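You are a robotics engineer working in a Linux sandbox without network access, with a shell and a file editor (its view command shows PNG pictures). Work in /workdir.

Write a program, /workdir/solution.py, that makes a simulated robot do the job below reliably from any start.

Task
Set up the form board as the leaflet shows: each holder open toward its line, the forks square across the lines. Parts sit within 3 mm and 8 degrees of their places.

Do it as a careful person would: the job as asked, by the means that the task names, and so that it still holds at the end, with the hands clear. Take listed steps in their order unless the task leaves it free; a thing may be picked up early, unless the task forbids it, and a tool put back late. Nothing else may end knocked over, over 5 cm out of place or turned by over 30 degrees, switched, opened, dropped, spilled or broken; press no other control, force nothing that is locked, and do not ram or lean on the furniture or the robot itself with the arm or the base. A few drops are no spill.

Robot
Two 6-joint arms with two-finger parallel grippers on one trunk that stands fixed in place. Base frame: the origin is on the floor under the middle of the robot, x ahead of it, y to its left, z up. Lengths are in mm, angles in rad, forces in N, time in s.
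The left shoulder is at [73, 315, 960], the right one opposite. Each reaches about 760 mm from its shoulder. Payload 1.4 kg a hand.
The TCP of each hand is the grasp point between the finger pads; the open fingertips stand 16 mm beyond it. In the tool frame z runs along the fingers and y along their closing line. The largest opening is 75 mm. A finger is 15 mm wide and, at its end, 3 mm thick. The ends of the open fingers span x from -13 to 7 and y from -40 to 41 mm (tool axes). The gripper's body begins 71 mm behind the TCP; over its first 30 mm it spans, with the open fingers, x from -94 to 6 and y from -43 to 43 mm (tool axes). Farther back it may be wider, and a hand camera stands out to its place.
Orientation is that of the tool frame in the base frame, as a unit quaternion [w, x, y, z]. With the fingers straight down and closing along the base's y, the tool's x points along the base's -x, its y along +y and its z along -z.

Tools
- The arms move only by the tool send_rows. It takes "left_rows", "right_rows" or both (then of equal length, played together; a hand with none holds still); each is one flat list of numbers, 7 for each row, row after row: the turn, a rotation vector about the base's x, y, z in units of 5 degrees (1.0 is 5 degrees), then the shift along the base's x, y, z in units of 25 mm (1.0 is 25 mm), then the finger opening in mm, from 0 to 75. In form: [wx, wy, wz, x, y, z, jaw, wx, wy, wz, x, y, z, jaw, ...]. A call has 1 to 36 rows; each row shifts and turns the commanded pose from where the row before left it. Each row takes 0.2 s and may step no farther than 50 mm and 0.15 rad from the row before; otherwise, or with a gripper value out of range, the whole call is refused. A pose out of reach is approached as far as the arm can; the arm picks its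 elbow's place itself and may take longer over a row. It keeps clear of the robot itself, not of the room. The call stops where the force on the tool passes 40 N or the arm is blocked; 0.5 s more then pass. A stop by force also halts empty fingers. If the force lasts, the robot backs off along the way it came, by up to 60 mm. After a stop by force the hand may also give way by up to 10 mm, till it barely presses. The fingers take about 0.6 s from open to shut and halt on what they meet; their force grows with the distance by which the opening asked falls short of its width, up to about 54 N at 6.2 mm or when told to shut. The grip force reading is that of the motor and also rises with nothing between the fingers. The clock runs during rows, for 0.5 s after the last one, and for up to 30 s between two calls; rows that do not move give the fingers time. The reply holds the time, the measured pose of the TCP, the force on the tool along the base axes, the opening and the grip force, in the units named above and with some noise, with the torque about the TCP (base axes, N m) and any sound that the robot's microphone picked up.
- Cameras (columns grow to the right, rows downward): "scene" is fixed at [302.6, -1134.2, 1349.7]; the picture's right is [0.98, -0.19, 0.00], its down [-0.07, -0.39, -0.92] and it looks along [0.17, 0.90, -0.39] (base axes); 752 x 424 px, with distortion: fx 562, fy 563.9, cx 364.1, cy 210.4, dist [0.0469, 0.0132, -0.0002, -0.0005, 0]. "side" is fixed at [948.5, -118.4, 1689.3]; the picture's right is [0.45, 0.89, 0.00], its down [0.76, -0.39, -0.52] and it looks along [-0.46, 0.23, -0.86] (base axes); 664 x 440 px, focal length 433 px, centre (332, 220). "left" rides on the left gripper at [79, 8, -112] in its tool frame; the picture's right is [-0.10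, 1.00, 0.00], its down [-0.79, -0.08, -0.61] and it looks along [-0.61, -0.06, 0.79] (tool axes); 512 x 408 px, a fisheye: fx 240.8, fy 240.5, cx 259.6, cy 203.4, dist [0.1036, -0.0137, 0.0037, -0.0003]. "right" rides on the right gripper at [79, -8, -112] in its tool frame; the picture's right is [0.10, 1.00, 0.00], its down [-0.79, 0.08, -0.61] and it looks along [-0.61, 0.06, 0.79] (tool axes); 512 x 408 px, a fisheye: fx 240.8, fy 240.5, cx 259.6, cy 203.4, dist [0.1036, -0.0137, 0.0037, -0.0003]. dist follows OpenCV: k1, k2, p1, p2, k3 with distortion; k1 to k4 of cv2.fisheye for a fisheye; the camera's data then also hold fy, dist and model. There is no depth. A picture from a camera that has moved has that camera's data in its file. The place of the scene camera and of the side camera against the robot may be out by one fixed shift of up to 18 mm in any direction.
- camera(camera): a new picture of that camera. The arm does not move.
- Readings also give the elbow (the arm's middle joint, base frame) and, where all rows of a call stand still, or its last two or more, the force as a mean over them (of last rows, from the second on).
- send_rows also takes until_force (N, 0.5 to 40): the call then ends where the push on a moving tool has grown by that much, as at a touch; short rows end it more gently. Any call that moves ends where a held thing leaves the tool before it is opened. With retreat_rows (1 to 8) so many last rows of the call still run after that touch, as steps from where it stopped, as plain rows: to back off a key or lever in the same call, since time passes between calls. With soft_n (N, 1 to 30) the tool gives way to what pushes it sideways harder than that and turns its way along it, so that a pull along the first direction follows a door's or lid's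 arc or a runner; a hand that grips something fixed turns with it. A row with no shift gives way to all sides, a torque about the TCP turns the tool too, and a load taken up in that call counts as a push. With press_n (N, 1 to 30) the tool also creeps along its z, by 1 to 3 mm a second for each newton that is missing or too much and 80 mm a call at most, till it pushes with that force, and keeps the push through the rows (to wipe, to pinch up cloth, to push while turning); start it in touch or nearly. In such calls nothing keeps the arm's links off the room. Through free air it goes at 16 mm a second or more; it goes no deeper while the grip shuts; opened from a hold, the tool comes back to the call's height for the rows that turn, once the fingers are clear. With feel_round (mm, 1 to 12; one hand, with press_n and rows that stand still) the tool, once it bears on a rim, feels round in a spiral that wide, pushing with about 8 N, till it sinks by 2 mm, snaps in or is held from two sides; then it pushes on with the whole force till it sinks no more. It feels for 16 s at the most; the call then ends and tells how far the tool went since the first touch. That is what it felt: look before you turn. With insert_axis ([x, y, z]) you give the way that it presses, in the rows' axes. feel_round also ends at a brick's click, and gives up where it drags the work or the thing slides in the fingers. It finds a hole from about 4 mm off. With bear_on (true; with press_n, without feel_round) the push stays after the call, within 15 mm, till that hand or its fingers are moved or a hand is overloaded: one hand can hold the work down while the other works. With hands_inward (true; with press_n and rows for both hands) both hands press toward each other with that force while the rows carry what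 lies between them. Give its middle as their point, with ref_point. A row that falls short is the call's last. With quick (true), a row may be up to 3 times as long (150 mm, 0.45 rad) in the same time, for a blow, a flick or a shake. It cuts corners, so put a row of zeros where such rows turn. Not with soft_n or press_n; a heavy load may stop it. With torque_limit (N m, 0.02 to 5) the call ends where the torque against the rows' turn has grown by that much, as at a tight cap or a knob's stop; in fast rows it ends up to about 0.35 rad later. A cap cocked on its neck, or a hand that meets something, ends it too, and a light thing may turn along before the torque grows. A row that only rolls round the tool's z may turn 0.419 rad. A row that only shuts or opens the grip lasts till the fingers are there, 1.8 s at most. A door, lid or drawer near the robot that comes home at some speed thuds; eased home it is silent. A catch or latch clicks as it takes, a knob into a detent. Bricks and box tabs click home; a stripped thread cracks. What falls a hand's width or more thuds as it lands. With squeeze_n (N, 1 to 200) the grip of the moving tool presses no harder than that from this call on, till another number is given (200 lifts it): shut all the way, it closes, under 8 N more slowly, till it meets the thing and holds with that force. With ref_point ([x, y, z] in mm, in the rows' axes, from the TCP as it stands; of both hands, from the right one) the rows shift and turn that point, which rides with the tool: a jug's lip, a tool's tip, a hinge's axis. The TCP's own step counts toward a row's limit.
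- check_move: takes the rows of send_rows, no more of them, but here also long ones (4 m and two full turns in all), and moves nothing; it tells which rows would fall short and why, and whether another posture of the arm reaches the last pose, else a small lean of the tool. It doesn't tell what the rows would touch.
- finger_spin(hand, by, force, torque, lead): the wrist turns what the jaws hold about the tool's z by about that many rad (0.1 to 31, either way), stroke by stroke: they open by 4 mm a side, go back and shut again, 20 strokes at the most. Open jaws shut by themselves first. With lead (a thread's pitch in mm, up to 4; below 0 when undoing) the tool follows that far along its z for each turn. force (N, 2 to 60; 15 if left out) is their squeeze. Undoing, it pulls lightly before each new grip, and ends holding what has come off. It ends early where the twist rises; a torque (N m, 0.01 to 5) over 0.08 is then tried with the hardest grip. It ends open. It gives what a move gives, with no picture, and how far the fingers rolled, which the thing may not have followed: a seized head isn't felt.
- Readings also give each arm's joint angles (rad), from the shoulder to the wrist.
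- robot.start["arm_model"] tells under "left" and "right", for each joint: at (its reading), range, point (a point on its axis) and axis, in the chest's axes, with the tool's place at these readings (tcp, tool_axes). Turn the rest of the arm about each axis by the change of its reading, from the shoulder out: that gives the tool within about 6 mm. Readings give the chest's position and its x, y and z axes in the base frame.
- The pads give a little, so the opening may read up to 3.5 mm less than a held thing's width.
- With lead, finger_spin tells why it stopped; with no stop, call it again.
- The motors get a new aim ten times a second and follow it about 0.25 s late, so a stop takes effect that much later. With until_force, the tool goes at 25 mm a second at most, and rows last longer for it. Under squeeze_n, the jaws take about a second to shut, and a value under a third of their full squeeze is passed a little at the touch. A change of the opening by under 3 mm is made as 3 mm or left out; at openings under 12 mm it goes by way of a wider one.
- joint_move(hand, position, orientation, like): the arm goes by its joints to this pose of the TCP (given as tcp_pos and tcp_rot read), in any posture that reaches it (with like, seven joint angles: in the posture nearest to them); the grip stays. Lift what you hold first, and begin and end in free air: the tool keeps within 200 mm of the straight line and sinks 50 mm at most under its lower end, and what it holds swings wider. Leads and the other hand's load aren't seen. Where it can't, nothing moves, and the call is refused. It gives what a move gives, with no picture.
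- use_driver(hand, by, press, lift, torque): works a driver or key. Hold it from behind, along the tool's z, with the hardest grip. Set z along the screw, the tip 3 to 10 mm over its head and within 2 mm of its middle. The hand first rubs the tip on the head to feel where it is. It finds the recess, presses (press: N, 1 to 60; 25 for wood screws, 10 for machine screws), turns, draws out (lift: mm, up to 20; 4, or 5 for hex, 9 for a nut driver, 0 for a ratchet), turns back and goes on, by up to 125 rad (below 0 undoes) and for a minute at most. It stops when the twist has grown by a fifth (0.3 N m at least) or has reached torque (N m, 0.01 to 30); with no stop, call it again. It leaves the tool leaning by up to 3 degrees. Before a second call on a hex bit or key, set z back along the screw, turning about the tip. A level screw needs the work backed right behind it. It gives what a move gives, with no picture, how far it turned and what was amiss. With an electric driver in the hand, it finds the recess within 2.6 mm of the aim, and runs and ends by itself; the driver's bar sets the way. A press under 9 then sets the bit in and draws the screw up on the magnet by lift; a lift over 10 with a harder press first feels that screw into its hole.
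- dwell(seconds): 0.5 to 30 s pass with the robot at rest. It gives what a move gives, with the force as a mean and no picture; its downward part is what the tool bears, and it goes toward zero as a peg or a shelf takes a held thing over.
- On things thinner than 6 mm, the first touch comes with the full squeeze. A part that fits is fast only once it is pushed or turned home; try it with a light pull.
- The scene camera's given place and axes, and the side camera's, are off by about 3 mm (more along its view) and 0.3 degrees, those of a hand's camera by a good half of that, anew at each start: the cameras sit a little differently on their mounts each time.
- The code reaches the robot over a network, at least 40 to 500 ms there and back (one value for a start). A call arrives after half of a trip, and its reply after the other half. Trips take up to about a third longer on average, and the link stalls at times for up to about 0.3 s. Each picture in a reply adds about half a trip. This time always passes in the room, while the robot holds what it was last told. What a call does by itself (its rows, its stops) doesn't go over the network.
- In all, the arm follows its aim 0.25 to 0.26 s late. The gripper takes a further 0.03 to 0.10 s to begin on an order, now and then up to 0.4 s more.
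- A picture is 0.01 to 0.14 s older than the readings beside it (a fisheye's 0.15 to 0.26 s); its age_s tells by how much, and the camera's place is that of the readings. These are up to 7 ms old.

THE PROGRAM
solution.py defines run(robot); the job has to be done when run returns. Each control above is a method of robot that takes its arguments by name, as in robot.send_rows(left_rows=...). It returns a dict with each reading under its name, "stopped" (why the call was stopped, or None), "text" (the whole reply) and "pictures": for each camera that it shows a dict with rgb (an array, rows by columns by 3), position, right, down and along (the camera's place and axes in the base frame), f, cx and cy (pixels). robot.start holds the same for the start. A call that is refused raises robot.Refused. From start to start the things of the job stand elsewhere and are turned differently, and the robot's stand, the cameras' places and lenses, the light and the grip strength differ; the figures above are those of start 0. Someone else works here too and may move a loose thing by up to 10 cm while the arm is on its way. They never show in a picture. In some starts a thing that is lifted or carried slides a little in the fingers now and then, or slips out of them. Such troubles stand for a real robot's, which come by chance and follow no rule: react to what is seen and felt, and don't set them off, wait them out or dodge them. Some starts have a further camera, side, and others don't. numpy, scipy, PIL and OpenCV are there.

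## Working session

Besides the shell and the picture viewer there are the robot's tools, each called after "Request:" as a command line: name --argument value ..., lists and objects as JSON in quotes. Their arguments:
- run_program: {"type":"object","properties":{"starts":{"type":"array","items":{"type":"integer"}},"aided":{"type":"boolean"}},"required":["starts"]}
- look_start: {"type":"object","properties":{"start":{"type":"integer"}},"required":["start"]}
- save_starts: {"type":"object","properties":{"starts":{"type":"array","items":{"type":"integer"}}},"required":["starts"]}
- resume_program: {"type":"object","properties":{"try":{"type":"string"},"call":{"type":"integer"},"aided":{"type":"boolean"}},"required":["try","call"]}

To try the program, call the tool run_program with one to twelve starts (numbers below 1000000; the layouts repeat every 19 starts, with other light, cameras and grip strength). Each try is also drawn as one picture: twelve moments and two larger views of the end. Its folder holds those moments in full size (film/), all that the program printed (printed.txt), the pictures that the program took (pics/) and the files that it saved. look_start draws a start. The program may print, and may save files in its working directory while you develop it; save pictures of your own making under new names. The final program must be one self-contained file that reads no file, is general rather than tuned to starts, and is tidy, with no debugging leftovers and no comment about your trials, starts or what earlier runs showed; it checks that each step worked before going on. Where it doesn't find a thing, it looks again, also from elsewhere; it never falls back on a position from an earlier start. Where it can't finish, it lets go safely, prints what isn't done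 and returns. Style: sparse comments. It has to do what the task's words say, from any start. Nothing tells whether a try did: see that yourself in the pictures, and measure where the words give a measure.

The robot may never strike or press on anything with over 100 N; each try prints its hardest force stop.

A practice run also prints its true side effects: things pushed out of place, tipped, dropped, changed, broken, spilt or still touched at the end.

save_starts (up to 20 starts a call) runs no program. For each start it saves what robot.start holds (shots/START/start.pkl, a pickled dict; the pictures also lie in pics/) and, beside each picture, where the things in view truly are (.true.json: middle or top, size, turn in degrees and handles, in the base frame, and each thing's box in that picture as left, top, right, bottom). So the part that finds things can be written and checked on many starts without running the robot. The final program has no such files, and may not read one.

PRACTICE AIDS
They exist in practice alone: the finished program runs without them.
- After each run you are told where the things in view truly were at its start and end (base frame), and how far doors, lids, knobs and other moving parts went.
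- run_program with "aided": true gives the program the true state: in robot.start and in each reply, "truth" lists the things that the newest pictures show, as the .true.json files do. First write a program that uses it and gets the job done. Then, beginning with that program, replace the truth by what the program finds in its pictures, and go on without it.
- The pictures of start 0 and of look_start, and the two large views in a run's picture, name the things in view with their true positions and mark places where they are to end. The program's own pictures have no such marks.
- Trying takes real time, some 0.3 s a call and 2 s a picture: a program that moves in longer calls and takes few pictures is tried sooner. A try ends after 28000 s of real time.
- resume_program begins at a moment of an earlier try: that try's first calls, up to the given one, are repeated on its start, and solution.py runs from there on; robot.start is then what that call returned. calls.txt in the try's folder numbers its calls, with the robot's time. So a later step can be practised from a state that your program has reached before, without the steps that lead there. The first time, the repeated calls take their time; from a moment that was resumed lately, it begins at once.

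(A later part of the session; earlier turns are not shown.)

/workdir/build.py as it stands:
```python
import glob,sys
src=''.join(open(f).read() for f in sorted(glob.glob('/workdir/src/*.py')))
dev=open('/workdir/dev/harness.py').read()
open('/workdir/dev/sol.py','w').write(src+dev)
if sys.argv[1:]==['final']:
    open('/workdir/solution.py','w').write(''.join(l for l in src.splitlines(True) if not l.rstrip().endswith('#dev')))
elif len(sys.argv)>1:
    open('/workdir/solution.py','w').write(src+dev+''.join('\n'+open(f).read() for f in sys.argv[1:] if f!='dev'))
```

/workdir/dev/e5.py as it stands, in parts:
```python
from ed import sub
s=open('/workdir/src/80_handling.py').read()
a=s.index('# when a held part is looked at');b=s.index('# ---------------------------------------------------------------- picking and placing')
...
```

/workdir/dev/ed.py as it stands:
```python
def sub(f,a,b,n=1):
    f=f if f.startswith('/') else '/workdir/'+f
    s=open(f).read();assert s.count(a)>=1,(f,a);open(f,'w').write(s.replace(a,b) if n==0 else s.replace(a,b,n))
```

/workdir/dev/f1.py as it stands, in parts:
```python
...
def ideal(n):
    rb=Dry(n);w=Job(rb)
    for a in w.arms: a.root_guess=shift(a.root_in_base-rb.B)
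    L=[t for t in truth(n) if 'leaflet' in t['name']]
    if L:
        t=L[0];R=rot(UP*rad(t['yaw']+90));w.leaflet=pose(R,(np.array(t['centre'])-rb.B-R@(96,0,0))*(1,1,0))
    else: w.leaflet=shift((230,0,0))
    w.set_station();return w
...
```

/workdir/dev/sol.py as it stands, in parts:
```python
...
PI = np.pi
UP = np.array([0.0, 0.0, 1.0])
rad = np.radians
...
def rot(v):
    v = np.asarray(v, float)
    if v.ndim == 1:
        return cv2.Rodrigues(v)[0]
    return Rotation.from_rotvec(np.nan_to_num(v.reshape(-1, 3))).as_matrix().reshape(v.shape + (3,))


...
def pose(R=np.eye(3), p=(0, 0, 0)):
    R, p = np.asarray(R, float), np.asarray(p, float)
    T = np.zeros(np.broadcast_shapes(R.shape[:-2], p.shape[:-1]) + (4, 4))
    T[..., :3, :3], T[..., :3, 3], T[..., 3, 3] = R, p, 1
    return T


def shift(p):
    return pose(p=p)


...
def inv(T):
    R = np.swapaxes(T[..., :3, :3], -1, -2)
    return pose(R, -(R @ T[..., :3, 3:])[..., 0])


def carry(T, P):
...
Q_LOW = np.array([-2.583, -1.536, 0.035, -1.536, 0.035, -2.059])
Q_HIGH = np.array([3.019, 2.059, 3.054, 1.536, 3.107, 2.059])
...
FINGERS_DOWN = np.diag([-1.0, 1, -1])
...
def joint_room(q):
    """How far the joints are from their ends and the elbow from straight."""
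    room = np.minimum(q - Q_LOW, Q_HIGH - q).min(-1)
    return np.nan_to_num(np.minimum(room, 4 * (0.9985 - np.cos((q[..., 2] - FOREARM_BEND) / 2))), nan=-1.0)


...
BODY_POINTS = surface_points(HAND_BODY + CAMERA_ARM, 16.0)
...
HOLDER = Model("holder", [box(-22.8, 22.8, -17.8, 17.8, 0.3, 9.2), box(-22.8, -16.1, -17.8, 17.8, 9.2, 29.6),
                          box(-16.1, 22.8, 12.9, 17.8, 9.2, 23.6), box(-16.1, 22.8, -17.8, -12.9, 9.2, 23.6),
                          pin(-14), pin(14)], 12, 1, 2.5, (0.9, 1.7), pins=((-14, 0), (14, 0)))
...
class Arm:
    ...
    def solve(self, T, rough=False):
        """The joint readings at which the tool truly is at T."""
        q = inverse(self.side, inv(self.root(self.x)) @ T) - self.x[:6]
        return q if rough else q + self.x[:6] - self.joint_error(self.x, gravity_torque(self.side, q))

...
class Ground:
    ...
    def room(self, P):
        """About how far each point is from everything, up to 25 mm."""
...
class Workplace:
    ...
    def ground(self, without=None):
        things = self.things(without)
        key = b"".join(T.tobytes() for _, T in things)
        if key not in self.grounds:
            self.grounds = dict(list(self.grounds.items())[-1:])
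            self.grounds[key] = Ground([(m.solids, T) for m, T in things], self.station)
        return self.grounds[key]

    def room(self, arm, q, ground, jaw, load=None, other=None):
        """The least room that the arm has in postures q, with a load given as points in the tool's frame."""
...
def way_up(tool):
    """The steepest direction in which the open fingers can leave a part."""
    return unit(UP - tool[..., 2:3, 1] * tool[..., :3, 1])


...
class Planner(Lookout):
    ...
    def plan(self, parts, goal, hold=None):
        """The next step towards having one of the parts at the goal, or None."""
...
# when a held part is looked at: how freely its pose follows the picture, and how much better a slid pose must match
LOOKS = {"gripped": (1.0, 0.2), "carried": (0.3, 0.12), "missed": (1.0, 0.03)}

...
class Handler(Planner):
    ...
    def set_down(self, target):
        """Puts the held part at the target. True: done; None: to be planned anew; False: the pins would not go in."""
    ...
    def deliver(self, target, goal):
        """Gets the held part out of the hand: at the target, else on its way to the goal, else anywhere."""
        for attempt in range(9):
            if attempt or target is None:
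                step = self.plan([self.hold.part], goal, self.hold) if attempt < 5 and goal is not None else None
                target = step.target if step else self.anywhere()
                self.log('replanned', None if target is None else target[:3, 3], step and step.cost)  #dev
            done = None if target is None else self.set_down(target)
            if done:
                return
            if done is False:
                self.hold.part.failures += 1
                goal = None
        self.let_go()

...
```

```bash
cd /workdir && cat src/25_parts* src/45_ground* dev/harness.py; cat dev/f1.py dev/f3.py dev/f4.py dev/ed.py
```

```text
# ---------------------------------------------------------------- the parts (origin on the board's top, z up)

def sphere_points(n):
    z = 1 - (np.arange(n) + 0.5) * 2 / n
    a = np.arange(n) * PI * (3 - 5 ** 0.5)
    return np.c_[np.sqrt(1 - z * z) * np.cos(a), np.sqrt(1 - z * z) * np.sin(a), z]


SIGHTS = sphere_points(240)
Outline = collections.namedtuple("Outline", "points along rim")
Templates = collections.namedtuple("Templates", "spots areas tags points along weights")
TAGS = ("body", "steel", "bore")


class Model:
    def __init__(self, kind, solids, centre, symmetry, detail, boost=(1, 1), pins=((0, 0),), step=2.0):
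        """detail is the weight of the metal and the bore in a match, boost that of the colour and of the edges."""
        self.kind, self.solids, self.symmetry, self.detail, self.boost = kind, solids, symmetry, detail, boost
        self.centre = np.array([0, 0, centre], float)
        self.pins = np.array([(x, y, 0.0) for x, y in pins])
        corners = np.vstack([s.vertices for s in solids])
        self.middle = (corners.min(0) + corners.max(0)) / 2
        self.radius = norm(corners - self.middle).max()
        self.reach = norm(corners - self.centre).max()
        self.hull = corners[ConvexHull(corners).vertices]
        found = []
        for s in solids:
            others = [o for o in solids if o is not s]
            for a, b, n1, n2 in s.edges:
                n = int(np.ceil(norm(b - a) / step))
                for P in a + np.outer((np.arange(n) + 0.5) / n, b - a):
                    sharp = n1 @ n2 < 0.75
                    probes = P + 0.3 * np.array([n1 - 0.5 * n2, n2 - 0.5 * n1])
                    seam = others and distance(others, probes).min() < 0 < distance(others, P[None] + 0.3 * (n1 + n2))
                    buried = others and distance(others, P[None] + 0.3 * (n1 + n2)) < 0
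                    if not seam and not buried:
                        found.append((*P, *unit(b - a), *n1, *n2, sharp, norm(b - a) / n))
        self.edge_table = np.array(found)

    def points(self):
        return surface_points(self.solids, 3.0)

    def few_points(self):
        return surface_points(self.solids, 0.22 * self.radius + 1)

    def templates(self):
        """For each line of sight, points spread over what is seen of the part and along its edges."""
        def spread(count, among):
            return np.linspace(0, among, count, endpoint=False).astype(int)

        grid = np.moveaxis(np.mgrid[-1:1:61j, -1:1:61j], 0, -1).reshape(-1, 2) * self.radius
        cell, rows = (self.radius / 30) ** 2, []
        grid = grid[norm(grid) < self.radius]
        grid = grid[np.argsort(np.rint(grid[:, 0] / 4) * 1e3 + grid[:, 1], kind="stable")]
        tag_of = np.array([TAGS.index(s.tag) for s in self.solids])
        for sight in SIGHTS:
            origins = self.middle + 100 * sight + grid @ align(UP, sight)[:, :2].T
            hits = np.array([s.hit(origins, -sight) for s in self.solids])
            far, tags = hits.min(0), tag_of[hits.argmin(0)]
            spots, areas = [], []
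            for count, k in ((70, tags == 0), (30, tags > 0)):
                k = np.flatnonzero(k & np.isfinite(far))
                areas += [len(k) * cell / count] * count
                spots += list(k[spread(count, len(k))]) if len(k) else [spots[0] if spots else far.argmin()] * count
            edge = self.outline(self.middle + 250 * sight)
            length = np.cumsum(norm(np.cross(edge.along, sight)))
            k = np.searchsorted(length, (np.arange(110) + 0.5) / 110 * length[-1])
            along = edge.along[k] / norm(np.cross(edge.along[k], sight))[:, None] * length[-1] / 110
            rows.append((origins[spots] - far[spots, None] * sight, areas, tags[spots], edge.points[k], along, edge.rim[k]))
        spots, areas, tags, points, along, rim = (np.array(x, np.float32) for x in zip(*rows))
        areas *= np.where(tags > 0, self.detail, 1)
        steel = distance([s for s in self.solids if s.tag == "body"], points) > 0.5
        weights = ((0.7 + 0.3 * rim) * np.where(steel, min(self.detail, 1), 1)).astype(np.float32)
        along /= (norm(along) * rim * weights).sum(1).mean()
        return Templates(spots, areas / areas.sum(1).mean(), tags.astype(np.int32), points, along, weights)

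    def lookalikes(self):
        """Turns of the part that leave it looking much the same."""
        turns = Rotation.create_group("O").as_matrix() if self.symmetry else np.array([np.eye(3), np.diag([1.0, -1, -1])])
        return pose(turns, self.centre - turns @ self.centre)

    def apart(self, A, B):
        """How far poses differ: in mm at the centre, and in rad beyond the part's symmetry."""
        turns = [angle(A[..., :3, 2], B[..., :3, 2])]
        if self.symmetry:
            a = angle(A[..., :3, 0], B[..., :3, 0])
            turns.append(a if self.symmetry == 1 else np.minimum(a, PI - a))
        return norm(carry(A, self.centre) - carry(B, self.centre)), np.max(turns, axis=0)

    def nearest(self, T, like):
        """The pose that is the same as T for this part and turned most like the other."""
        if not self.symmetry:
            return pose(align(like[:3, 2], T[:3, 2]) @ like[:3, :3], T[:3, 3])
        return T @ turn(UP * PI) if self.symmetry == 2 and T[:3, 0] @ like[:3, 0] < 0 else T

    def outline(self, eye):
        """The edge points seen from eye, their directions, lengths and whether they lie on the rim."""
        E = self.edge_table
        front1, front2 = (((eye - E[:, :3]) * E[:, k:k + 3]).sum(1) > 0 for k in (6, 9))
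        rim = front1 != front2
        keep = rim | (front1 & (E[:, 12] > 0))
        E, rim = E[keep], rim[keep]
        to = E[:, :3] + 0.05 * (E[:, 6:9] + E[:, 9:12]) - eye
        seen = depth(self.solids, eye, unit(to)) > norm(to) - 0.5
        return Outline(E[seen, :3], E[seen, 3:6] * E[seen, 13:], rim[seen])


def pin(x=0):
    return lathe([(2.7, -PIN_LENGTH), (3.7, 1 - PIN_LENGTH), (3.7, 0.3)], (x, 0), "steel", 12)


HOLDER = Model("holder", [box(-22.8, 22.8, -17.8, 17.8, 0.3, 9.2), box(-22.8, -16.1, -17.8, 17.8, 9.2, 29.6),
                          box(-16.1, 22.8, 12.9, 17.8, 9.2, 23.6), box(-16.1, 22.8, -17.8, -12.9, 9.2, 23.6),
                          pin(-14), pin(14)], 12, 1, 2.5, (0.9, 1.7), pins=((-14, 0), (14, 0)))
NEST = Model("nest", [lathe([(12, 0), (12, 29.7)]), pin(), lathe([(3.6, 29.6), (3.6, 29.8)], tag="bore", sides=12)],
             14, 0, 2.0, (1, 2.5))
POST = Model("post", [lathe([(10, 0), (10, 4.4)]), lathe([(6.5, 4.4), (6.5, 54.3)]),
                      lathe([(9.35, 54.3), (9.35, 57.2)]), pin()], 28, 0, 1.5)
FORK = Model("fork", [box(-13.2, 13.2, -6.8, 6.8, 0, 12), pin()]
             + [rod((s * x0, 0, z0), (s * x1, 0, z1), 2.4, "steel", 10) for s in (1, -1)
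                for x0, z0, x1, z1 in ((8.6, 12, 8.6, 46), (8.6, 46, 12.2, 59.3))], 8, 2, 0.5, (1.5, 1.5))
MODELS = {"red": HOLDER, "blue": HOLDER, "yellow": HOLDER, "green": HOLDER, "white": NEST, "orange": POST, "black": FORK}
PLACES = ([(colour, place_pose(p)) for colour, p in HOLDER_PLACES.items()] + [("white", place_pose(p)) for p in NEST_PLACES]
          + [("orange", place_pose(p)) for p in POST_PLACES] + [("black", place_pose(p)) for p in FORK_PLACES])
STOCK = collections.Counter(colour for colour, _ in PLACES)

# ---------------------------------------------------------------- room to move

class Ground:
    """A height map of solids and parts, widened in steps so that it tells how much room a point has."""
    LOW, CELL, SHAPE = np.array([-420.0, -760]), 1.5, np.array([620, 1014])
    STEPS = np.array([0, 1, 2, 3, 5, 8, 12, 17])
    LINK_ROOM = 45.0

    def __init__(self, things, base=None):
        self.height = np.full(self.SHAPE, -200, np.float32) if base is None else base.height.copy()
        down, high = unit((1e-6, 2e-6, -1)), 400.0
        for solids, T in things:
            corners = carry(T, np.vstack([s.vertices for s in solids]))
            (i0, j0), (i1, j1) = self.cell(corners.min(0)), self.cell(corners.max(0)) + 1
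            P = np.full((i1 - i0, j1 - j0, 3), high)
            P[..., :2] = self.LOW + self.CELL * np.moveaxis(np.mgrid[i0:i1, j0:j1], 0, -1)
            top = high - depth(solids, carry(inv(T), P), down @ T[:3, :3])
            self.height[i0:i1, j0:j1] = np.maximum(self.height[i0:i1, j0:j1], top)

    def cell(self, P):
        return np.clip((P[..., :2] - self.LOW) / self.CELL + 0.5, 0, self.SHAPE - 1).astype(np.int32)

    def index(self, P):
        cell = self.cell(P)
        return cell[..., 0] * self.SHAPE[1] + cell[..., 1]

    def widened(self):
        maps = [self.height]
        for r in list(np.diff(self.STEPS)) + [int(self.LINK_ROOM / self.CELL) - self.STEPS[-1]]:
            x, y = np.mgrid[-r:r + 1, -r:r + 1]
            maps.append(cv2.dilate(maps[-1], (np.hypot(x, y) < r + 0.45).astype(np.uint8)))
        return np.stack(maps[:-1], -1).reshape(-1, len(self.STEPS)), maps[-2].ravel(), maps[-1].ravel()

    def top(self, P):
        return self.height.ravel()[self.index(P)]

    def room(self, P):
        """About how far each point is from everything, up to 25 mm."""
        tops, widest, _ = self.widened
        k, z, reach = self.index(P), P[..., 2], self.STEPS * self.CELL
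        room = np.full(z.shape, reach[-1])
        near = z - widest[k] < reach[-1]
        room[near] = np.minimum(z[near, None] - tops[k[near]], reach).max(1)
        return room

    def link_room(self, P):
        return P[..., 2] - self.widened[2][self.index(P)] - self.LINK_ROOM + 10

    def in_sight(self, P, rays):
        """Whether the ways from the points along the rays are open."""
        ways = [P + rays * d for d in (10, 20, 32, 48, 70, 100, 140, 190)]
        return np.all([W[..., 2] > self.top(W) for W in ways], axis=0)


# ---- development harness
import pickle as _pk, time as _time, sys as _sys
np.set_printoptions(precision=2, suppress=True, linewidth=190)
class Recorder:
    def __init__(s, robot):
        s.robot=robot; s.start=robot.start; s.Refused=robot.Refused; s.f=open('calls.pkl','wb'); s.put('start',{},robot.start); s.n=0; s.truth=None; s.clock=0
    def put(s,name,kw,r):
        r=dict(r)
        if 'pictures' in r:
            r['pictures']={k:dict(p,rgb=cv2.imencode('.png',p['rgb'])[1]) for k,p in r['pictures'].items()}
        _pk.dump((name,kw,r),s.f); s.f.flush()
    def __getattr__(s,name):
        def call(**kw):
            r=getattr(s.robot,name)(**kw); s.put(name,kw,r); s.n+=1; s.last=r; s.truth=r.get('truth'); s.clock=r.get('clock',s.clock); return r
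        return call
def load_calls(d):
    out=[];f=open(d+'/calls.pkl','rb')
    while True:
        try: n,kw,r=_pk.load(f)
        except (EOFError,_pk.UnpicklingError): return out
        for p in r.get('pictures',{}).values(): p['rgb']=cv2.imdecode(p['rgb'],1)
        out.append((n,kw,r))
class Replay:
    class Refused(Exception): pass
    class End(BaseException): pass
    def __init__(s,d): s.calls=load_calls(d); s.start=s.calls[0][2]; s.n=0; s.truth=None; s.clock=0
    def __getattr__(s,name):
        def call(**kw):
            s.n+=1
            if s.n>=len(s.calls) or s.calls[s.n][0]!=name: raise s.End(f'{s.n} {name}')
            s.last=s.calls[s.n][2]; s.truth=s.last.get('truth'); s.clock=s.last.get('clock',s.clock); return s.last
        return call
def true_board(start):
    f=min(tuple(t['centre']) for t in start['truth'] if t['name']=='routing fork');return np.array([f[0]-25,f[1]-308,760.])
def aimed(arm,p,tilt=0,roll=0,side=0):
    r=arm.root(arm.x)[:3,3];a=np.arctan2(p[1]-r[1],p[0]-r[0])
    return pose(rot([0,0,a])@rot([0,-rad(tilt),0])@rot([rad(side),0,0])@rot([0,0,rad(roll)])@FINGERS_DOWN,p)
def true_parts(tr):
    B=true_board({'truth':tr}) if not isinstance(tr,tuple) else tr[1]
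    if isinstance(tr,tuple): tr=tr[0]
    out=[]
    for t in tr:
        m={'clip':NEST,'guid':POST,'conn':HOLDER,'rout':FORK}.get(t['name'][:4])
        if m is not None: out.append((m,np.array(t['centre'])-B,t))
    return out
def compare(parts,TP,quiet=False):
    out=[]
    for p in parts:
        c=carry(p.T,p.model.middle);m,ct,t=min((x for x in TP if x[0] is p.model),key=lambda x:norm(x[1]-c))
        tilt=np.degrees(angle(p.T[:3,2],UP));yaw=np.degrees(np.arctan2(p.T[1,0],p.T[0,0]))
        dy={HOLDER:(yaw-t['yaw'])%360-180,FORK:(yaw-t['yaw'])%180-90}.get(m,0)
        bad=norm(c-ct)>3 or abs(tilt-t['tilt'])>5 or (abs(dy)>5 and t['tilt']<60)
        out.append((norm(c-ct),tilt-t['tilt'],bad))
        if bad or not quiet: print('%-6s'%p.colour,ct.astype(int),'err',(c-ct).round(1),'tilt %.0f/%d dyaw %.0f'%(tilt,t['tilt'],dy),np.array(p.fit[2:]),'BAD' if bad else '')
    return np.array(out)
def iter_calls(d):
    f=open(d+'/calls.pkl','rb');n,kw,r=_pk.load(f)
    for p in r.get('pictures',{}).values(): p['rgb']=cv2.imdecode(p['rgb'],1)
    yield n,kw,r
def dump_scene(w,f='scene.pkl'):
    _pk.dump(dict(arms=[(a.x,a.root_guess) for a in w.arms],leaflet=w.leaflet,parts=[(p.colour,tuple(p.fit)) for p in w.parts]),open(f,'wb'))
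def overlay(v,items,centre,half=45,s=4,pts=None):
    uv=v.project(np.asarray(centre,float));x,y=np.clip(np.rint(uv).astype(int),-100,600)
    im=np.pad(v.rgb,((300,300),(300,300),(0,0)))[y+300-half:y+300+half,x+300-half:x+300+half]
    im=cv2.resize(np.clip(255*(im/255)**.75,0,255).astype(np.uint8),None,fx=s,fy=s,interpolation=cv2.INTER_CUBIC)
    def put(P,c):
        for p in (v.project(P)-(x-half,y-half)+.5)*s-.5: cv2.circle(im,(int(round(p[0]*4)),int(round(p[1]*4))),2,c,-1,cv2.LINE_AA,2)
    for m,T in items: put(carry(T,m.outline(carry(inv(T),v.T[:3,3])).points),(0,255,255))
    if pts is not None: put(pts,(255,0,255))
    return im[::-1,::-1]
_LOG=[None]
def _log(s,*a):
    if _LOG[0] is not None: print('[%d]'%getattr(s.robot,'n',0),*[x.round(2) if isinstance(x,np.ndarray) else x for x in a],file=_LOG[0],flush=True)
def _truth_err(s,m,T):
    tr=getattr(s.robot,'truth',None)
    if not tr: return ''
    c=carry(T,m.middle);L=[x for x in true_parts((tr,true_board(s.robot.start))) if x[0] is m and norm(x[1]-c)<40]
    if not L: return 'no truth'
    _,ct,t=min(L,key=lambda x:norm(x[1]-c));yaw=np.degrees(np.arctan2(T[1,0],T[0,0]))
    return 'err %s tilt %.0f/%.0f dyaw %.1f'%((c-ct).round(1),np.degrees(angle(T[:3,2],UP)),t['tilt'],{HOLDER:(yaw-t['yaw'])%360-180,FORK:(yaw-t['yaw'])%180-90}.get(m,0))
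def _crop(s,v,m,T,tag):
    if _LOG[0] is None: return
    import os;os.makedirs('crops',exist_ok=True)
    cv2.imwrite('crops/%04d_%s.jpg'%(s.robot.n,tag),overlay(v,[(m,T)],carry(T,m.middle),64,2)[...,::-1])
def _log_part(s,tag,p):
    s.log(tag,p.colour,p.centre.round(1),'tilt %.0f yaw %.1f'%(np.degrees(angle(p.T[:3,2],UP)),np.degrees(np.arctan2(p.T[1,0],p.T[0,0]))),np.array(p.fit[2:]),_truth_err(s,p.model,p.T),'SITS' if any(sits(p,*x) for x in PLACES) else '')
    _crop(s,s.views[-1],p.model,p.T,tag[:3])
def _log_hold(s,v,patch,H,when,slid,gain):
    h=s.hold;m=h.part.model;T=v.tool@h.H
    d=lambda A:np.r_[np.degrees(rotvec(A[:3,:3]@H[:3,:3].T))[1],(carry(A,m.centre)-carry(H,m.centre))[[0,2]]].round(1)
    s.log('hold',when,'w %.1f'%h.arm.width,'SLID' if np.allclose(h.H,slid) else 'stay',d(h.H),'alt',d(slid),'gain %.2f of %.2f'%(gain,match([patch],T[None])[0]),'' if v.placed else 'noreg',_truth_err(s,m,T))
    _crop(s,v,m,T,'hold')
def _log_step(s,colour,goal,st):
    if st is None: return s.log('=== NO STEP',colour,[(p.centre.astype(int).tolist(),len(s.picks(p,s.ground(p)))) for p in s.loose(colour)])
    s.log('===',st.part.colour,st.part.centre.astype(int),'tilt %.0f'%np.degrees(angle(st.part.T[:3,2],UP)),st.arm.name,'cost %.1f'%st.cost,'tool tilt %.0f'%np.degrees(np.arccos(-st.pick[2,2])),'grasp at',carry(st.grasp,PAD_MIDDLE).round(),'dir',st.grasp[:3,2].round(1),'y',st.grasp[:3,1].round(),'DIRECT' if st.target is goal else 'CLEAR' if goal is None else 'RELAY',st.target[:3,3].round(),'t %.0f cpu %.0f'%(getattr(s.robot,'clock',0),_time.process_time()))
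def _log_stock(s):
    s.log('stock',len(s.parts),{c:s.missing(c) for c in STOCK if s.missing(c)},'open',len(s.open_places()),'leaflet',None if s.leaflet is None else s.leaflet[:2,3].round(),'views',len(s.views))
    for p in s.parts: s.log('   ',p.colour,p.centre.round(1),'tilt %.0f yaw %.1f'%(np.degrees(angle(p.T[:3,2],UP)),np.degrees(np.arctan2(p.T[1,0],p.T[0,0]))),np.array(p.fit[2:]))
def _log_view(s,v):
    if _LOG[0] is None: return
    if not hasattr(s,'_vf'): s._vf=open('views.pkl','wb')
    h=s.hold
    _pk.dump(dict(n=s.robot.n,arm=v.arm.name,T=v.T,mount=v.mount,jaw=v.jaw,cov=v.covariance,placed=v.placed,white=np.median(v.arm.whites,0) if v.arm.whites else None,balls=v.balls,
        parts=[(p.colour,p.T,tuple(p.fit[2:])) for p in s.parts if p.T is not None],hold=h and (h.part.colour,h.H),leaflet=s.leaflet,x=v.arm.x,root=v.arm.root(v.arm.x),truth=getattr(s.robot,'truth',None)),s._vf);s._vf.flush()
Workplace.log_view=_log_view
Workplace.log,Workplace.log_part,Workplace.log_hold,Workplace.log_step,Workplace.log_stock=_log,_log_part,_log_hold,_log_step,_log_stock
_run=run
def run(robot):
    import traceback
    _LOG[0]=open('log.txt','w');robot=Recorder(robot)
    try: _run(robot)
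    except Exception: traceback.print_exc(file=_LOG[0]);print(traceback.format_exc()[-300:])
    print('calls',robot.n,'clock',robot.clock,'cpu %.0f'%_time.process_time());_LOG[0].flush()
from sol import *
import sys;sys.path.insert(0,'..')
from truth import start,truth
from fake import Dry
def ideal(n):
    rb=Dry(n);w=Job(rb)
    for a in w.arms: a.root_guess=shift(a.root_in_base-rb.B)
    L=[t for t in truth(n) if 'leaflet' in t['name']]
    if L:
        t=L[0];R=rot(UP*rad(t['yaw']+90));w.leaflet=pose(R,(np.array(t['centre'])-rb.B-R@(96,0,0))*(1,1,0))
    else: w.leaflet=shift((230,0,0))
    w.set_station();return w
def put(w,c,T): p=Part(c,Fit(T,None,1,1,1,1),0);w.parts.append(p);return p
if __name__=='__main__':
  for n in map(int,sys.argv[1:]):
    w=ideal(n);print('layout',n,w.robot.B[:2],w.leaflet[:2,3].round())
    for c,T in sorted(PLACES,key=lambda p:(list(STOCK).index(p[0]),-p[1][0,3])):
        m=MODELS[c];g=grasps_of(m);s=''
        best=np.inf
        for a in w.arms:
            cost,tools,_=w.options(a,m,T,g.tools,w.ground(),False);tot=cost+g.costs;k=tot.argmin();best=min(best,tot[k])
            s+=' %s n%3d '%(a.name[0],np.isfinite(cost).sum())+('cost %.1f tilt %.0f y %s at %s'%(tot[k],np.degrees(np.arccos(-tools[k][2,2])),g.tools[k][:3,1].round(),carry(g.tools[k],PAD_MIDDLE).round()) if np.isfinite(tot[k]) else '')
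        if best>3: print('  ',c,T[:2,3],s)
        put(w,c,T)
from f1 import *
import time
t=time.time()
for m in (HOLDER,FORK): g=grasps_of(m);print(m.kind,len(g.tools),dict(zip(*np.unique(g.widths,return_counts=True))),time.time()-t)
w=ideal(11);R=rot(UP*rad(83))@rot((PI/2,0,0))
for dx in (-5,0,5,10,15):
  w.parts=[];T=pose(R,np.array([201+dx,-59,-2.2])-R@HOLDER.middle);p=put(w,'yellow',T);print(T[:3,2])
  for a,(g,c,tools,o) in w.picks(p,w.ground(p)).items():
    print(a.name,len(c))
    for k in np.argsort(c)[:3]: print('  %.1f'%c[k],carry(g[k],PAD_MIDDLE).round(),'z',tools[k][:3,2].round(2),'y',tools[k][:3,1].round(2),o[k],joint_room(a.solve(tools[k])).round(3))
  t=time.time();s=w.plan([p],PLACES[2][1]);print(s and (s.cost,s.target[:3,3].round(1)),time.time()-t)
from f1 import *
w=ideal(11);R=rot(UP*rad(83))@rot((PI/2,0,0));print(w.leaflet[:2,3])
T=pose(R,np.array([201,-59,-2.2])-R@HOLDER.middle);a=w.arms[0];g=grasps_of(HOLDER);ground=w.ground()
tools=T@g.tools;q=a.solve(shift(way_up(tools)*np.array([0,15,35])[:,None,None])@tools,rough=True);sl=joint_room(q)
body=ground.room(carry(tools,BODY_POINTS)).min(1);lk=ground.link_room(a.links(np.nan_to_num(q[0]))[1][:,5:]).min(1)
for k in np.flatnonzero((sl[0]>0)&(body>0)):
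    print(g.widths[k],carry(g.tools[k],PAD_MIDDLE).round(),'z',tools[k][:3,2].round(2),'y',tools[k][:3,1].round(2),sl[:,k].round(3),body[k].round(1),lk[k].round(),q[0,k].round(1))
print('any orientation at pin');rng=np.random.default_rng(0);Rs=Rotation.random(200000,random_state=rng).as_matrix();Rs=Rs[(Rs[:,2,2]<-.2)&(Rs[:,0,2]>.4)]
for p in (carry(T,(-14,0,-10)),carry(T,(14,0,-10)),carry(T,(-10,15,8))):
  tl=pose(Rs,p)@shift(-PAD_MIDDLE);s=joint_room(a.solve(tl,rough=True));tl=tl[s>.02];b=ground.room(carry(tl,BODY_POINTS)).min(1);tl=tl[b>4.5];print(p,len(tl))
  ax=np.abs(tl[:,:3,1]@T[:3,2])
  for k in np.argsort(ax)[:4]: print('   askew %.0f'%np.degrees(np.arcsin(ax[k])),'z',tl[k][:3,2].round(2),'y',tl[k][:3,1].round(2))
  print('   least incline',np.degrees(np.arcsin(np.abs(tl[:,2,1]).min())))
def sub(f,a,b,n=1):
    f=f if f.startswith('/') else '/workdir/'+f
    s=open(f).read();assert s.count(a)>=1,(f,a);open(f,'w').write(s.replace(a,b) if n==0 else s.replace(a,b,n))
```

```bash
cd /workdir && cat src/40_arm.py; sed -n 1,60p src/20_station.py
```

```text
# ---------------------------------------------------------------- an arm and its calibration

BOARD_GUESS = np.array([460.0, -30, 760])
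# joint offsets, sag per N m, play against the last way, play with the load, wind-up, root pose, camera mount
CALIBRATION_MEAN = np.r_[np.zeros(6), np.array([0, 0.6, 0.7, 4.5, 4, 0, -2.6, -0.3, -0.3, -0.7, -0.7, -0.7,
                                                0, 0, 0, 1.7, 1.7, 1.7]) * 1e-3, [-0.08] * 6, np.zeros(12)]
CALIBRATION_SPREAD = np.r_[np.array([15, 15, 15, 45, 45, 45, 0.01, 0.3, 0.5, 2, 2, 2] + [0.6] * 12) * 1e-3, [0.03] * 6,
                           0.008, 0.015, 0.3, 200, 200, 15, [0.003] * 3, [1.7] * 3]
POSE_NOISE = np.array([1.5e-3] * 3 + [0.3] * 3)
PLAY = 0.005
# how far a joint's aim leads it by friction, by friction per N m and per N m of load
LEAD_MEAN = np.array([[4.2, 3.5, 3.5, 6.0, 8.5, 7.8], [0, 1.05, 0.9, 1, 1, 0], [0, -0.3, 0, 0, 0, 0]]) * 1e-3
LEAD_SPREAD = np.repeat([1.5, 0.25, 0.3], 6) * 1e-3
LEAD_NOISE = np.array([1.5, 3, 2.5, 3, 2, 2.5]) * 1e-3
COMMAND_SPREAD = np.r_[[0.005] * 3, [2.0] * 3, np.zeros(18)]
LINK_BLEND = np.array([np.maximum(1 - np.abs(np.arange(6) - t), 0) for t in np.r_[1:3.1:0.2, 3.5, 4]])
HAND_BALLS = np.array([(0, 0, -20), (-60, 0, -80), (-15, 0, -80), (-44, 0, -125), (70, 0, -120.0)])


class Stopped(Exception):
    pass


class Arm:
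    def __init__(self, robot, name):
        self.robot, self.name, self.side = robot, name, SIDE[name]
        self.root_in_base = np.asarray(robot.start["chest position"], float).round() + (60, 300 * self.side, 0)
        self.x, self.covariance = CALIBRATION_MEAN.copy(), np.diag(CALIBRATION_SPREAD ** 2)
        self.root_guess = shift(self.root_in_base - BOARD_GUESS)
        self.fixes, self.whites, self.way, self.q = [], [], np.zeros(6), None
        self.leads, self.lead_covariance = LEAD_MEAN.copy(), np.diag(np.r_[np.zeros(6), LEAD_SPREAD] ** 2)
        self.start_over(robot.start)
        self.jaw, self.partner = min(self.width, 75.0), None
        picture = self.picture(robot.start)
        self.lens = Lens(picture)
        self.given_mount = inv(self.sent) @ self.given_camera(picture)
        self.open_view = cv2.erode(self.lens.hand_depth(self.given_mount, 75), np.ones((25, 25))) > 1e3

    def picture(self, reply=None):
        if reply is None or self.name not in reply["pictures"]:
            reply = self.robot.camera(camera=self.name)
        return reply["pictures"][self.name]

    def given_camera(self, picture):
        R = Rotation.from_matrix(np.array([picture[k] for k in ("right", "down", "along")]).T).as_matrix()
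        return pose(R, picture["position"] - self.root_in_base)

    def read(self, reply):
        q = np.delete(np.asarray(reply[self.name + "_joint angles"], float), 2)
        if self.q is not None:
            self.way = np.clip(self.way + 2 * (q - self.q) / PLAY, -1, 1)
        self.q, self.width = q, reply[self.name + "_gripper_width"]
        self.force = np.asarray(reply[self.name + "_contact_force"], float)  #dev

    def start_over(self, reply):
        """At the start and after a stop, the robot's commanded pose is the measured one."""
        self.read(reply)
        self.aim, self.sent = self.q.copy(), forward(self.side, self.q)[0]
        self.lead_covariance[:6] = self.lead_covariance[:, :6] = 0
        self.lead_covariance += np.diag(COMMAND_SPREAD ** 2)

    # ---- where the hand truly is

    def joint_error(self, x, torque, way=0, lag=0):
        return (x[..., :6] + x[..., 6:12] * torque + x[..., 12:18] * way + x[..., 18:24] * np.tanh(torque / 0.05)
                + x[..., 24:30] * lag)

    def root(self, x):
        return self.root_guess @ twist(x[..., 30:36])

    def mount(self, x):
        return self.given_mount @ twist(x[..., 36:42])

    def tool_at(self, x, q, torque, way, lag):
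        return self.root(x) @ forward(self.side, q + self.joint_error(x, torque, way, lag))[0]

    @property
    def state(self):
        return self.q, gravity_torque(self.side, self.q), self.way.copy(), self.aim - self.q

    @property
    def tool(self):
        return self.tool_at(self.x, *self.state)

    def links(self, q):
        """Tool poses and points along the arm, in the board's frame, for joint readings q."""
        tool, joints, axes = forward(self.side, q + self.joint_error(self.x, gravity_torque(self.side, q)))
        wrist_motor = joints[..., 4:5, :] + 50 * self.side * axes[..., 4:5, :]
        points = np.concatenate([LINK_BLEND @ joints, wrist_motor], -2)
        return self.root(self.x) @ tool, carry(self.root(self.x), points)

    def bulk(self, q):
        """Middles of balls of about 50 mm radius that cover the arm and its hand."""
        tool, points = self.links(q)
        return np.concatenate([points, carry(tool, HAND_BALLS)], -2)

    def solve(self, T, rough=False):
        """The joint readings at which the tool truly is at T."""
        q = inverse(self.side, inv(self.root(self.x)) @ T) - self.x[:6]
        return q if rough else q + self.x[:6] - self.joint_error(self.x, gravity_torque(self.side, q))

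    def cameras(self, states):
        """Camera poses for the states, under the calibration and under each of its nudges."""
        x = (self.x + np.vstack([np.zeros(len(self.x)), np.diag(CALIBRATION_SPREAD * NUDGE)]))[:, None]
        return self.tool_at(x, *map(np.array, zip(*states))) @ self.mount(x)

    def expected_camera(self, state):
        cameras = self.cameras([state])[:, 0]
        J = untwist(inv(cameras[0]) @ cameras[1:]).T / NUDGE / CALIBRATION_SPREAD
        return cameras[0], J @ self.covariance @ J.T + np.diag((1.5 * POSE_NOISE) ** 2)

    def adopt(self, other):
        """Takes the board's place from the other arm as a first guess."""
        self.root_guess = other.root(other.x) @ shift(self.root_in_base - other.root_in_base)

    def calibrate(self, rounds=2):
        states, fixes = zip(*self.fixes)
        noise = np.ones((len(fixes), 1, 1)) * POSE_NOISE
        noise[-1] *= 0.5
        A, b, at = (np.array([getattr(f, k) for f in fixes]) for k in ("A", "b", "at"))
        whiten = np.linalg.inv(np.linalg.cholesky(np.eye(6) + A * noise ** 2 @ np.swapaxes(A, 1, 2)))
        for k in range(rounds):
            miss = (whiten @ (A @ untwist(inv(at) @ self.cameras(states))[..., None] - b[..., None]))[..., 0]
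            w = 1 / np.sqrt(1 + (miss[0] ** 2).sum(-1, keepdims=True) / 20) if k else 1.0
            J, r = ((miss[1:] - miss[0]) * w).reshape(len(self.x), -1).T / NUDGE, (miss[0] * w).ravel()
            covariance = np.linalg.inv(J.T @ J + np.eye(len(self.x)))
            pull = J.T @ r + (self.x - CALIBRATION_MEAN) / CALIBRATION_SPREAD
            self.x = self.x - covariance @ pull * CALIBRATION_SPREAD
        self.covariance = covariance * np.outer(CALIBRATION_SPREAD, CALIBRATION_SPREAD)

    def look(self, things=(), held=None, reply=None):
        """Takes a picture, places it by the board's marks and improves the calibration with it."""
        state = self.state
        T, covariance = self.expected_camera(state)
        view = View(self.picture(reply), self.lens, self.mount(self.x), T, self.width)
        things = list(things) + ([(held[0], view.tool @ held[1])] if held else [])
        unsure = np.sqrt(np.trace(covariance[:3, :3])) > 0.015
        fix = view.register(T, covariance, things)
        if fix.share < 0.6 and (unsure or fix.expected > 20):
            others = [view.register(T, covariance * 9, things, guess, 7) for guess in view.board_guesses(T)]
            fix = max([fix] + [f for f in others if f.marks > 14 and f.share > 0.55], key=lambda f: f.marks)
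        view.placed = fix.share > 0.5 and fix.marks > (30 if unsure else 3)
        view.sure, view.arm, view.state, view.covariance = view.placed or not unsure, self, state, covariance
        if view.placed:
            view.T, view.covariance = fix.T, fix.covariance
            if fix.marks > 25:
                self.whites.append(view.board_white())
            self.fixes.append((state, fix))
            self.calibrate(6 if unsure else 2)
            view.mount = self.mount(self.x)
        return view

    def replace(self, view, things):
        """Places an earlier picture anew, with the calibration as it is now."""
        view.T, view.covariance = self.expected_camera(view.state)
        fix = view.register(view.T, view.covariance, things)
        if fix.share > 0.5 and fix.marks > 3:
            view.T, view.covariance = fix.T, fix.covariance

    # ---- moving

    def lead_terms(self, q, way):
        torque = gravity_torque(self.side, q)
        return np.stack(np.broadcast_arrays(way, way * np.abs(torque), torque), -2)

    def lead(self, q, way):
        return (self.lead_terms(q, way) * self.leads).sum(-2)

    def learn_lead(self, way):
        """Learns the friction, and how far the robot's commanded pose has drifted from the one reckoned here."""
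        tool, points, axes = forward(self.side, self.aim)
        drift = np.linalg.pinv(np.c_[axes @ tool[:3, :3], np.cross(axes, tool[:3, 3] - points)].T)
        A = np.hstack([drift] + [np.diag(term) for term in self.lead_terms(self.q, way)])[way != 0]
        miss = (self.aim - self.q - self.lead(self.q, way))[way != 0]
        P = self.lead_covariance + np.diag((0.04 * COMMAND_SPREAD) ** 2)
        expected = A @ P @ A.T + np.diag(LEAD_NOISE[way != 0] ** 2)
        gain = P @ A.T @ np.linalg.inv(expected * np.maximum(np.diag(miss ** 2 / np.diag(expected) / 4), 1))
        step, self.lead_covariance = gain @ miss, P - gain @ A @ P
        self.leads += step[6:].reshape(3, 6)
        self.aim = self.aim - drift @ step[:6]
        self.sent = pose(self.sent[:3, :3] @ rot(-step[:3]), self.sent[:3, 3] - step[3:6])

    def send(self, aims, jaw=None):
        """Sends joint aims as rows, one each 0.2 s, in steps that rounding does not change."""
        self.jaw = self.jaw if jaw is None else float(np.clip(jaw, 0, 75))
        rows = []
        for T in forward(self.side, np.asarray(aims))[0]:
            w, d = rotvec(T[:3, :3] @ self.sent[:3, :3].T), T[:3, 3] - self.sent[:3, 3]
            n = int(max(norm(w) / 0.148, norm(d) / 49)) + 1
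            w, d = (w / n / rad(5)).round(3), (d / n).round(1)
            rows += [[*w, *(d / 25), self.jaw]] * n
            self.sent = pose(rot(n * w * rad(5)) @ self.sent[:3, :3], self.sent[:3, 3] + n * d)
        self.aim = aims[-1]
        for i in range(0, len(rows), 36):
            reply = self.robot.send_rows(**{self.name + "_rows": np.ravel(rows[i:i + 36]).tolist()})
            if reply["stopped"]:
                self.start_over(reply)
                self.partner.start_over(reply)
                raise Stopped(reply["stopped"])
            self.read(reply)

    def follow(self, path, jaw=None, free=True):
        """Takes the joints along a path of readings, leading each one by its friction."""
        steps = np.diff(np.vstack([self.q, path]), axis=0)
        middle = self.lead(self.q, 0.0)
        ways = [np.clip((self.aim - self.q - middle) / (self.lead(self.q, 1.0) - middle), -1, 1)]
        for step in steps:
            ways.append(np.clip(np.where(ways[-1] * step > 0, ways[-1], 0) + step / 0.0015, -1, 1))
        aims = list(path + self.lead(path, np.array(ways[1:])))
        self.send(aims + aims[-1:], jaw)
        last = steps[-4:].sum(0)
        self.way = np.where(np.abs(last) > PLAY, np.sign(last), self.way)
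        if free:
            self.learn_lead(np.where((np.abs(last) > 0.012) & (ways[-1] == np.sign(last)), ways[-1], 0))

    def settle(self, T, point=(0, 0, 0), within=0.8, tries=3):
        """Nudges the joints till a point of the tool is where it would be at pose T."""
        for _ in range(tries):
            miss = carry(self.tool, point) - carry(T, point)
            if norm(miss * (1, 1, 0.6)) < within:
                break
            goal = self.solve(T) - self.joint_error(self.x, 0, self.way) + self.x[:6]
            way = np.sign(goal - self.q) * (np.abs(goal - self.q) > np.array([1.2, 1.2, 1.5, 2.5, 2.5, 6]) * 1e-3)
            still = (self.aim + self.q + self.lead(self.q, 0.0)) / 2
            self.send([np.where(way, goal + self.lead(goal, 0.9 * way), still)] * 2)
        return norm(carry(self.tool, point) - carry(T, point))

    def grip(self, jaw):
        """Moves the fingers alone, with the joints' aims eased so that the hand stays."""
        self.send([(self.aim + self.q + self.lead(self.q, 0.0)) / 2] * 5, jaw)

    def paced(self, path, speed):
        """Resamples a dense joint path into rows that start and end softly; speed in mm/s."""
        tools = forward(self.side, path)[0]
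        steps = np.maximum(norm(np.diff(tools[:, :3, 3], axis=0)), 330 * norm(untwist(inv(tools[:-1]) @ tools[1:])[:, :3]))
        s = np.r_[0, np.cumsum(steps + 1e-6)]
        ramp = np.minimum(0.2 * speed, 2.0 * 1.7 ** np.arange(200))
        n = 1
        while True:
            pace = np.minimum(np.minimum(0.2 * speed, 3 * ramp[:n]), ramp[:n][::-1])
            if pace.sum() >= s[-1] or n == len(ramp):
                break
            n += 1
        return np.stack([np.interp(np.cumsum(pace) * s[-1] / pace.sum(), s, q) for q in path.T], 1)

    def travel(self, stops, speed=230, **options):
        """Goes through joint postures."""
        stops = [self.q] + list(stops)
        dense = np.vstack([np.linspace(a, b, 30) for a, b in zip(stops[:-1], stops[1:])])
        self.follow(self.paced(dense, speed), **options)

    def glide(self, *poses, speed=80, **options):
        """Goes straight through tool poses."""
        poses = [self.links(self.q)[0]] + list(poses)
        dense = self.solve(np.array([blend(a, b, t) for a, b in zip(poses[:-1], poses[1:]) for t in np.linspace(0, 1, 12)]))
        dense = dense[np.isfinite(dense).all(1)]
        self.follow(self.paced(np.vstack([self.q, np.clip(dense, Q_LOW + 0.02, Q_HIGH - 0.02)]), speed), **options)

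    def wiggle(self, poses, radii, rows=8):
        """Goes through tool poses, one for each level circle that it runs on the way."""
        t = np.arange(1, rows * (len(poses) - 1) + 1) / rows
        circle = np.interp(t, np.arange(len(radii)), radii)[:, None] * np.c_[np.cos(2 * PI * t), np.sin(2 * PI * t), 0 * t]
        along = [blend(poses[k], poses[k + 1], s - k) for s, k in zip(t, np.ceil(t - 1e-9).astype(int) - 1)]
        self.follow(self.solve(shift(circle) @ np.array(along)), free=False)

# ---------------------------------------------------------------- the board's drawing and the station

HOLDER_PLACES = {"red": (0, 200, -90), "blue": (118, 70, 180), "yellow": (-90, -202, 90), "green": (80, -200, 135)}
NEST_PLACES = [(0, 22, 0), (-90, -148, 0)]
POST_PLACES = [(25, 94, 0), (-27, -12, 0), (-55, -61, 0), (29, -108, 0)]
FORK_PLACES = [(0, 140, 0), (66, 70, 90), (0, -75, 0), (35, -155, 45), (-90, -105, 0)]
SPARE_HOLES = [(80, 150), (85, -10), (100, -70), (-75, 35)]
FORK_RACK_HOLES = [(x, y) for x in range(-125, 126, 50) for y in (308, 362)]
HOLDER_RACK_HOLES = [(x, y) for x in (86, 22, -42, -106) for y in (-306, -334)]
PIN_PITCH, PIN_LENGTH, TABLE = 28.0, 14.0, -20.0


def place_pose(place):
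    return pose(rot(UP * rad(place[2])), (place[0], place[1], 0))


HOLDER_HOLES = [tuple(carry(place_pose(p), (s * PIN_PITCH / 2, 0, 0))[:2])
                for p in HOLDER_PLACES.values() for s in (-1, 1)]
BOARD_HOLES = HOLDER_HOLES + [p[:2] for p in NEST_PLACES + POST_PLACES + FORK_PLACES] + SPARE_HOLES
HOLE_MARKS = np.array([(*h, -2.2) for h in BOARD_HOLES] + [(*h, 0) for h in FORK_RACK_HOLES + HOLDER_RACK_HOLES])

BOARD = box(-150, 150, -240, 240, TABLE, 0, "board")
STATION = [BOARD,
           box(-145, 145, 287, 383, TABLE, 0, "rack"), box(-145, 145, 275, 395, TABLE, TABLE + 3, "rack"),
           box(-140, 120, -354, -286, TABLE, 0, "rack"), box(-140, 120, -366, -274, TABLE, TABLE + 3, "rack"),
           box(245, 470, -665, -495, TABLE, 110, "bin"), box(285, 470, 495, 685, TABLE, 15, "coil")]
BENCH = box(-207, 470, -685, 685, TABLE - 30, TABLE, "bench")
LEAFLET = Solid([(x, y, TABLE + z) for x, z in ((0, 0), (193, 0), (140, 265), (150, 265)) for y in (-210, 210)], "leaflet")
LEAFLET_ZONE = box(170, 480, -340, 340, TABLE, 250)
SHOULDER_PLATE = box(-80, 162, -440, 440, 830, 895, "robot")


def drawn_lines():
    """The printed strokes as (points, width)."""
    def frame(place, corners):
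        return carry(place_pose(place), [(x, y, 0) for x, y in corners])[:, :2]

    def ring(place, r):
        return frame(place, [(r * np.cos(a), r * np.sin(a)) for a in np.linspace(0, 2 * PI, 17)])

    lines = [([(0, 177), (0, 36)], 6), ([(0, 8), (0, -120), (63.7, -183.7)], 6), ([(0, 70), (95, 70)], 3.5),
             ([(0, -35), (-55, -35), (-90, -70), (-90, -134)], 3.5), ([(-90, -162), (-90, -179)], 3.5),
             ([(143, 233), (-143, 233), (-143, -233), (143, -233), (143, 233)], 0.6),
             ([(-85, 227), (-137, 227), (-137, 83), (-85, 83), (-85, 227)], 0.5)]
    lines += [(frame(p, [(24, 20), (-25, 20), (-25, -20), (24, -20)]), 2) for p in HOLDER_PLACES.values()]
    lines += [(frame(p, [(15.5, 8.5), (-15.5, 8.5), (-15.5, -8.5), (15.5, -8.5), (15.5, 8.5)]), 0.8)
              for p in FORK_PLACES]
    return lines + [(ring(p, 11.9), 1.5) for p in POST_PLACES] + [(ring(p, 13.7), 0.8) for p in NEST_PLACES]


def line_marks():
    """Points on the strokes, clear of holes and crossings, with their directions and widths."""
    marks = []
    for k, (points, width) in enumerate(drawn_lines()):
        for a, b in zip(np.array(points[:-1], float), np.array(points[1:], float)):
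            n = max(int(norm(b - a) / (4 if width > 1 else 7)), 1)
            ends = 0.5 if n < 3 else 1
            marks += [(*(a + (b - a) * t), *unit(b - a), width, k) for t in np.linspace(ends / n, 1 - ends / n, max(n - 1, 1))]
    M = np.array(marks)
```

```bash
cd /workdir/dev && export OMP_NUM_THREADS=1 OPENBLAS_NUM_THREADS=1 && python3 - <<'E'
from ed import sub
sub('src/80_handling.py','LOOKS = {"gripped": (1.0, 0.2), "carried": (0.3, 0.12), "missed": (1.0, 0.03)}','LOOKS = {"gripped": (1.0, 0.25), "carried": (0.3, 0.2), "missed": (1.0, 0.04)}')
sub('src/80_handling.py','''            done = None if target is None else self.set_down(target)
            if done:
                return
            if done is False:
                self.hold.part.failures += 1
''','''            done = None if target is None else self.set_down(target)
            if done:
                part.relays += target is not goal
                return
            if done is False:
                part.failures += 1
''')
sub('src/80_handling.py','''        for attempt in range(9):
            if attempt or target is None:
                step = self.plan([self.hold.part], goal''','''        part = self.hold.part
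        for attempt in range(9):
            if attempt or target is None:
                step = self.plan([part], goal''')
E
cd .. && python3 build.py && cd dev && cat > f6.py <<'E'
from f1 import *
import sol
w=ideal(11);R=rot(UP*rad(83))@rot((PI/2,0,0))
T=pose(R,np.array([201,-59,-2.2])-R@HOLDER.middle);a=w.arms[0];ground=w.ground()
print('axes',T[:3,:3].round(2),T[:3,3])
# brute force: reachable tool poses whose pads both overlap the holder
rng=np.random.default_rng(0)
n=300000
Rs=rot(UP*rng.uniform(-.3,.6,(n,1)))@rot(np.c_[np.zeros(n),-rng.uniform(.6,1.3,n),np.zeros(n)])@rot(UP*rng.uniform(-PI,PI,(n,1)))@FINGERS_DOWN
Rs=Rs[np.abs(Rs[:,2,1])<.8]
c=carry(T,HOLDER.middle)
ps=c+rng.uniform((-40,-25,-10),(0,25,25),(len(Rs),3))
tl=pose(Rs,ps);s=joint_room(a.solve(shift(way_up(tl)*np.array([0,35])[:,None,None])@tl,rough=True)).min(0);tl=tl[s>.045];print(len(tl))
b=ground.room(carry(tl,BODY_POINTS)).min(1);tl=tl[b>6];print(len(tl))
tips=carry(tl,(2,0,16));k=np.argsort(-(tips-c)@T[:3,2])
for i in k[:10]: print((carry(inv(T),tips[i])).round(1),'z',tl[i][:3,2].round(2),'y',tl[i][:3,1].round(2))
print('y along holder x')
al=np.abs(tl[:,:3,1]@T[:3,0])
for lim in (.98,.95,.9,.85):
  kk=[i for i in k if al[i]>lim][:3]
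  for i in kk: print(lim,(carry(inv(T),tips[i])).round(1),'z',tl[i][:3,2].round(2),'y',tl[i][:3,1].round(2))
print(Q_LOW,Q_HIGH)
E
python3 f6.py; sed -n '/^FINGERS/,/^def/p;/^BODY_POINTS/,+3p' ../src/10_base.py | head -40
```

```text
axes [[ 0.12 -0.    0.99]
 [ 0.99  0.   -0.12]
 [ 0.    1.    0.  ]] [193.26 -58.05  -2.2 ]
50225
7781
[-18.2  14.9  22.9] z [ 0.78  0.31 -0.55] y [-0.6   0.08 -0.8 ]
[-18.   -2.6  22.6] z [ 0.82 -0.04 -0.58] y [0.57 0.2  0.8 ]
[-15.8   1.3  22.3] z [ 0.75  0.27 -0.61] y [-0.53 -0.32 -0.79]
[-16.2  12.1  22.1] z [ 0.8   0.08 -0.6 ] y [ 0.6  -0.03  0.8 ]
[-13.5  15.6  22.1] z [ 0.78  0.45 -0.44] y [-0.57  0.21 -0.8 ]
[-16.4   8.   21.9] z [ 0.8   0.26 -0.55] y [-0.59  0.15 -0.79]
[-12.   14.8  21.7] z [ 0.75  0.36 -0.56] y [-0.61  0.04 -0.79]
[-9.2 12.  21.6] z [ 0.85  0.19 -0.5 ] y [0.35 0.51 0.78]
[-21.8  13.5  21.5] z [ 0.87  0.16 -0.47] y [-0.49  0.47 -0.73]
[ 0.4 14.1 20.9] z [ 0.82  0.3  -0.49] y [-0.56  0.27 -0.78]
y along holder x
0.98 [-25.5  11.2 -15.1] z [ 0.78  0.04 -0.63] y [-0.01  1.    0.05]
0.95 [-25.5  11.2 -15.1] z [ 0.78  0.04 -0.63] y [-0.01  1.    0.05]
0.9 [-14.5   7.7 -10. ] z [ 0.77  0.18 -0.62] y [0.13 0.9  0.42]
0.9 [-12.1  11.7 -11.5] z [ 0.79 -0.02 -0.61] y [0.26 0.92 0.31]
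0.9 [-25.4  11.7 -11.8] z [ 0.77 -0.02 -0.64] y [0.32 0.88 0.35]
0.85 [ 6.3  8.8 -9.8] z [ 0.79  0.14 -0.6 ] y [0.21 0.85 0.48]
0.85 [-21.8   6.4  -9.9] z [ 0.78  0.16 -0.61] y [0.22 0.83 0.51]
0.85 [-14.5   7.7 -10. ] z [ 0.77  0.18 -0.62] y [0.13 0.9  0.42]
[-2.58 -1.54  0.04 -1.54  0.04 -2.06] [3.02 2.06 3.05 1.54 3.11 2.06]
FINGERS_DOWN = np.diag([-1.0, 1, -1])
UPPER_ARM, FOREARM, FOREARM_BEND = 264.0, np.hypot(245, 60), np.arctan2(60, 245)
LINK_MASS = np.array([1.5, 1.0, 0.47, 0.4, 0.7])
WRIST_LINK, WRIST_IN_TOOL = 74.0, np.array([-44, 0, -166.3])


def forward(side, q):
```

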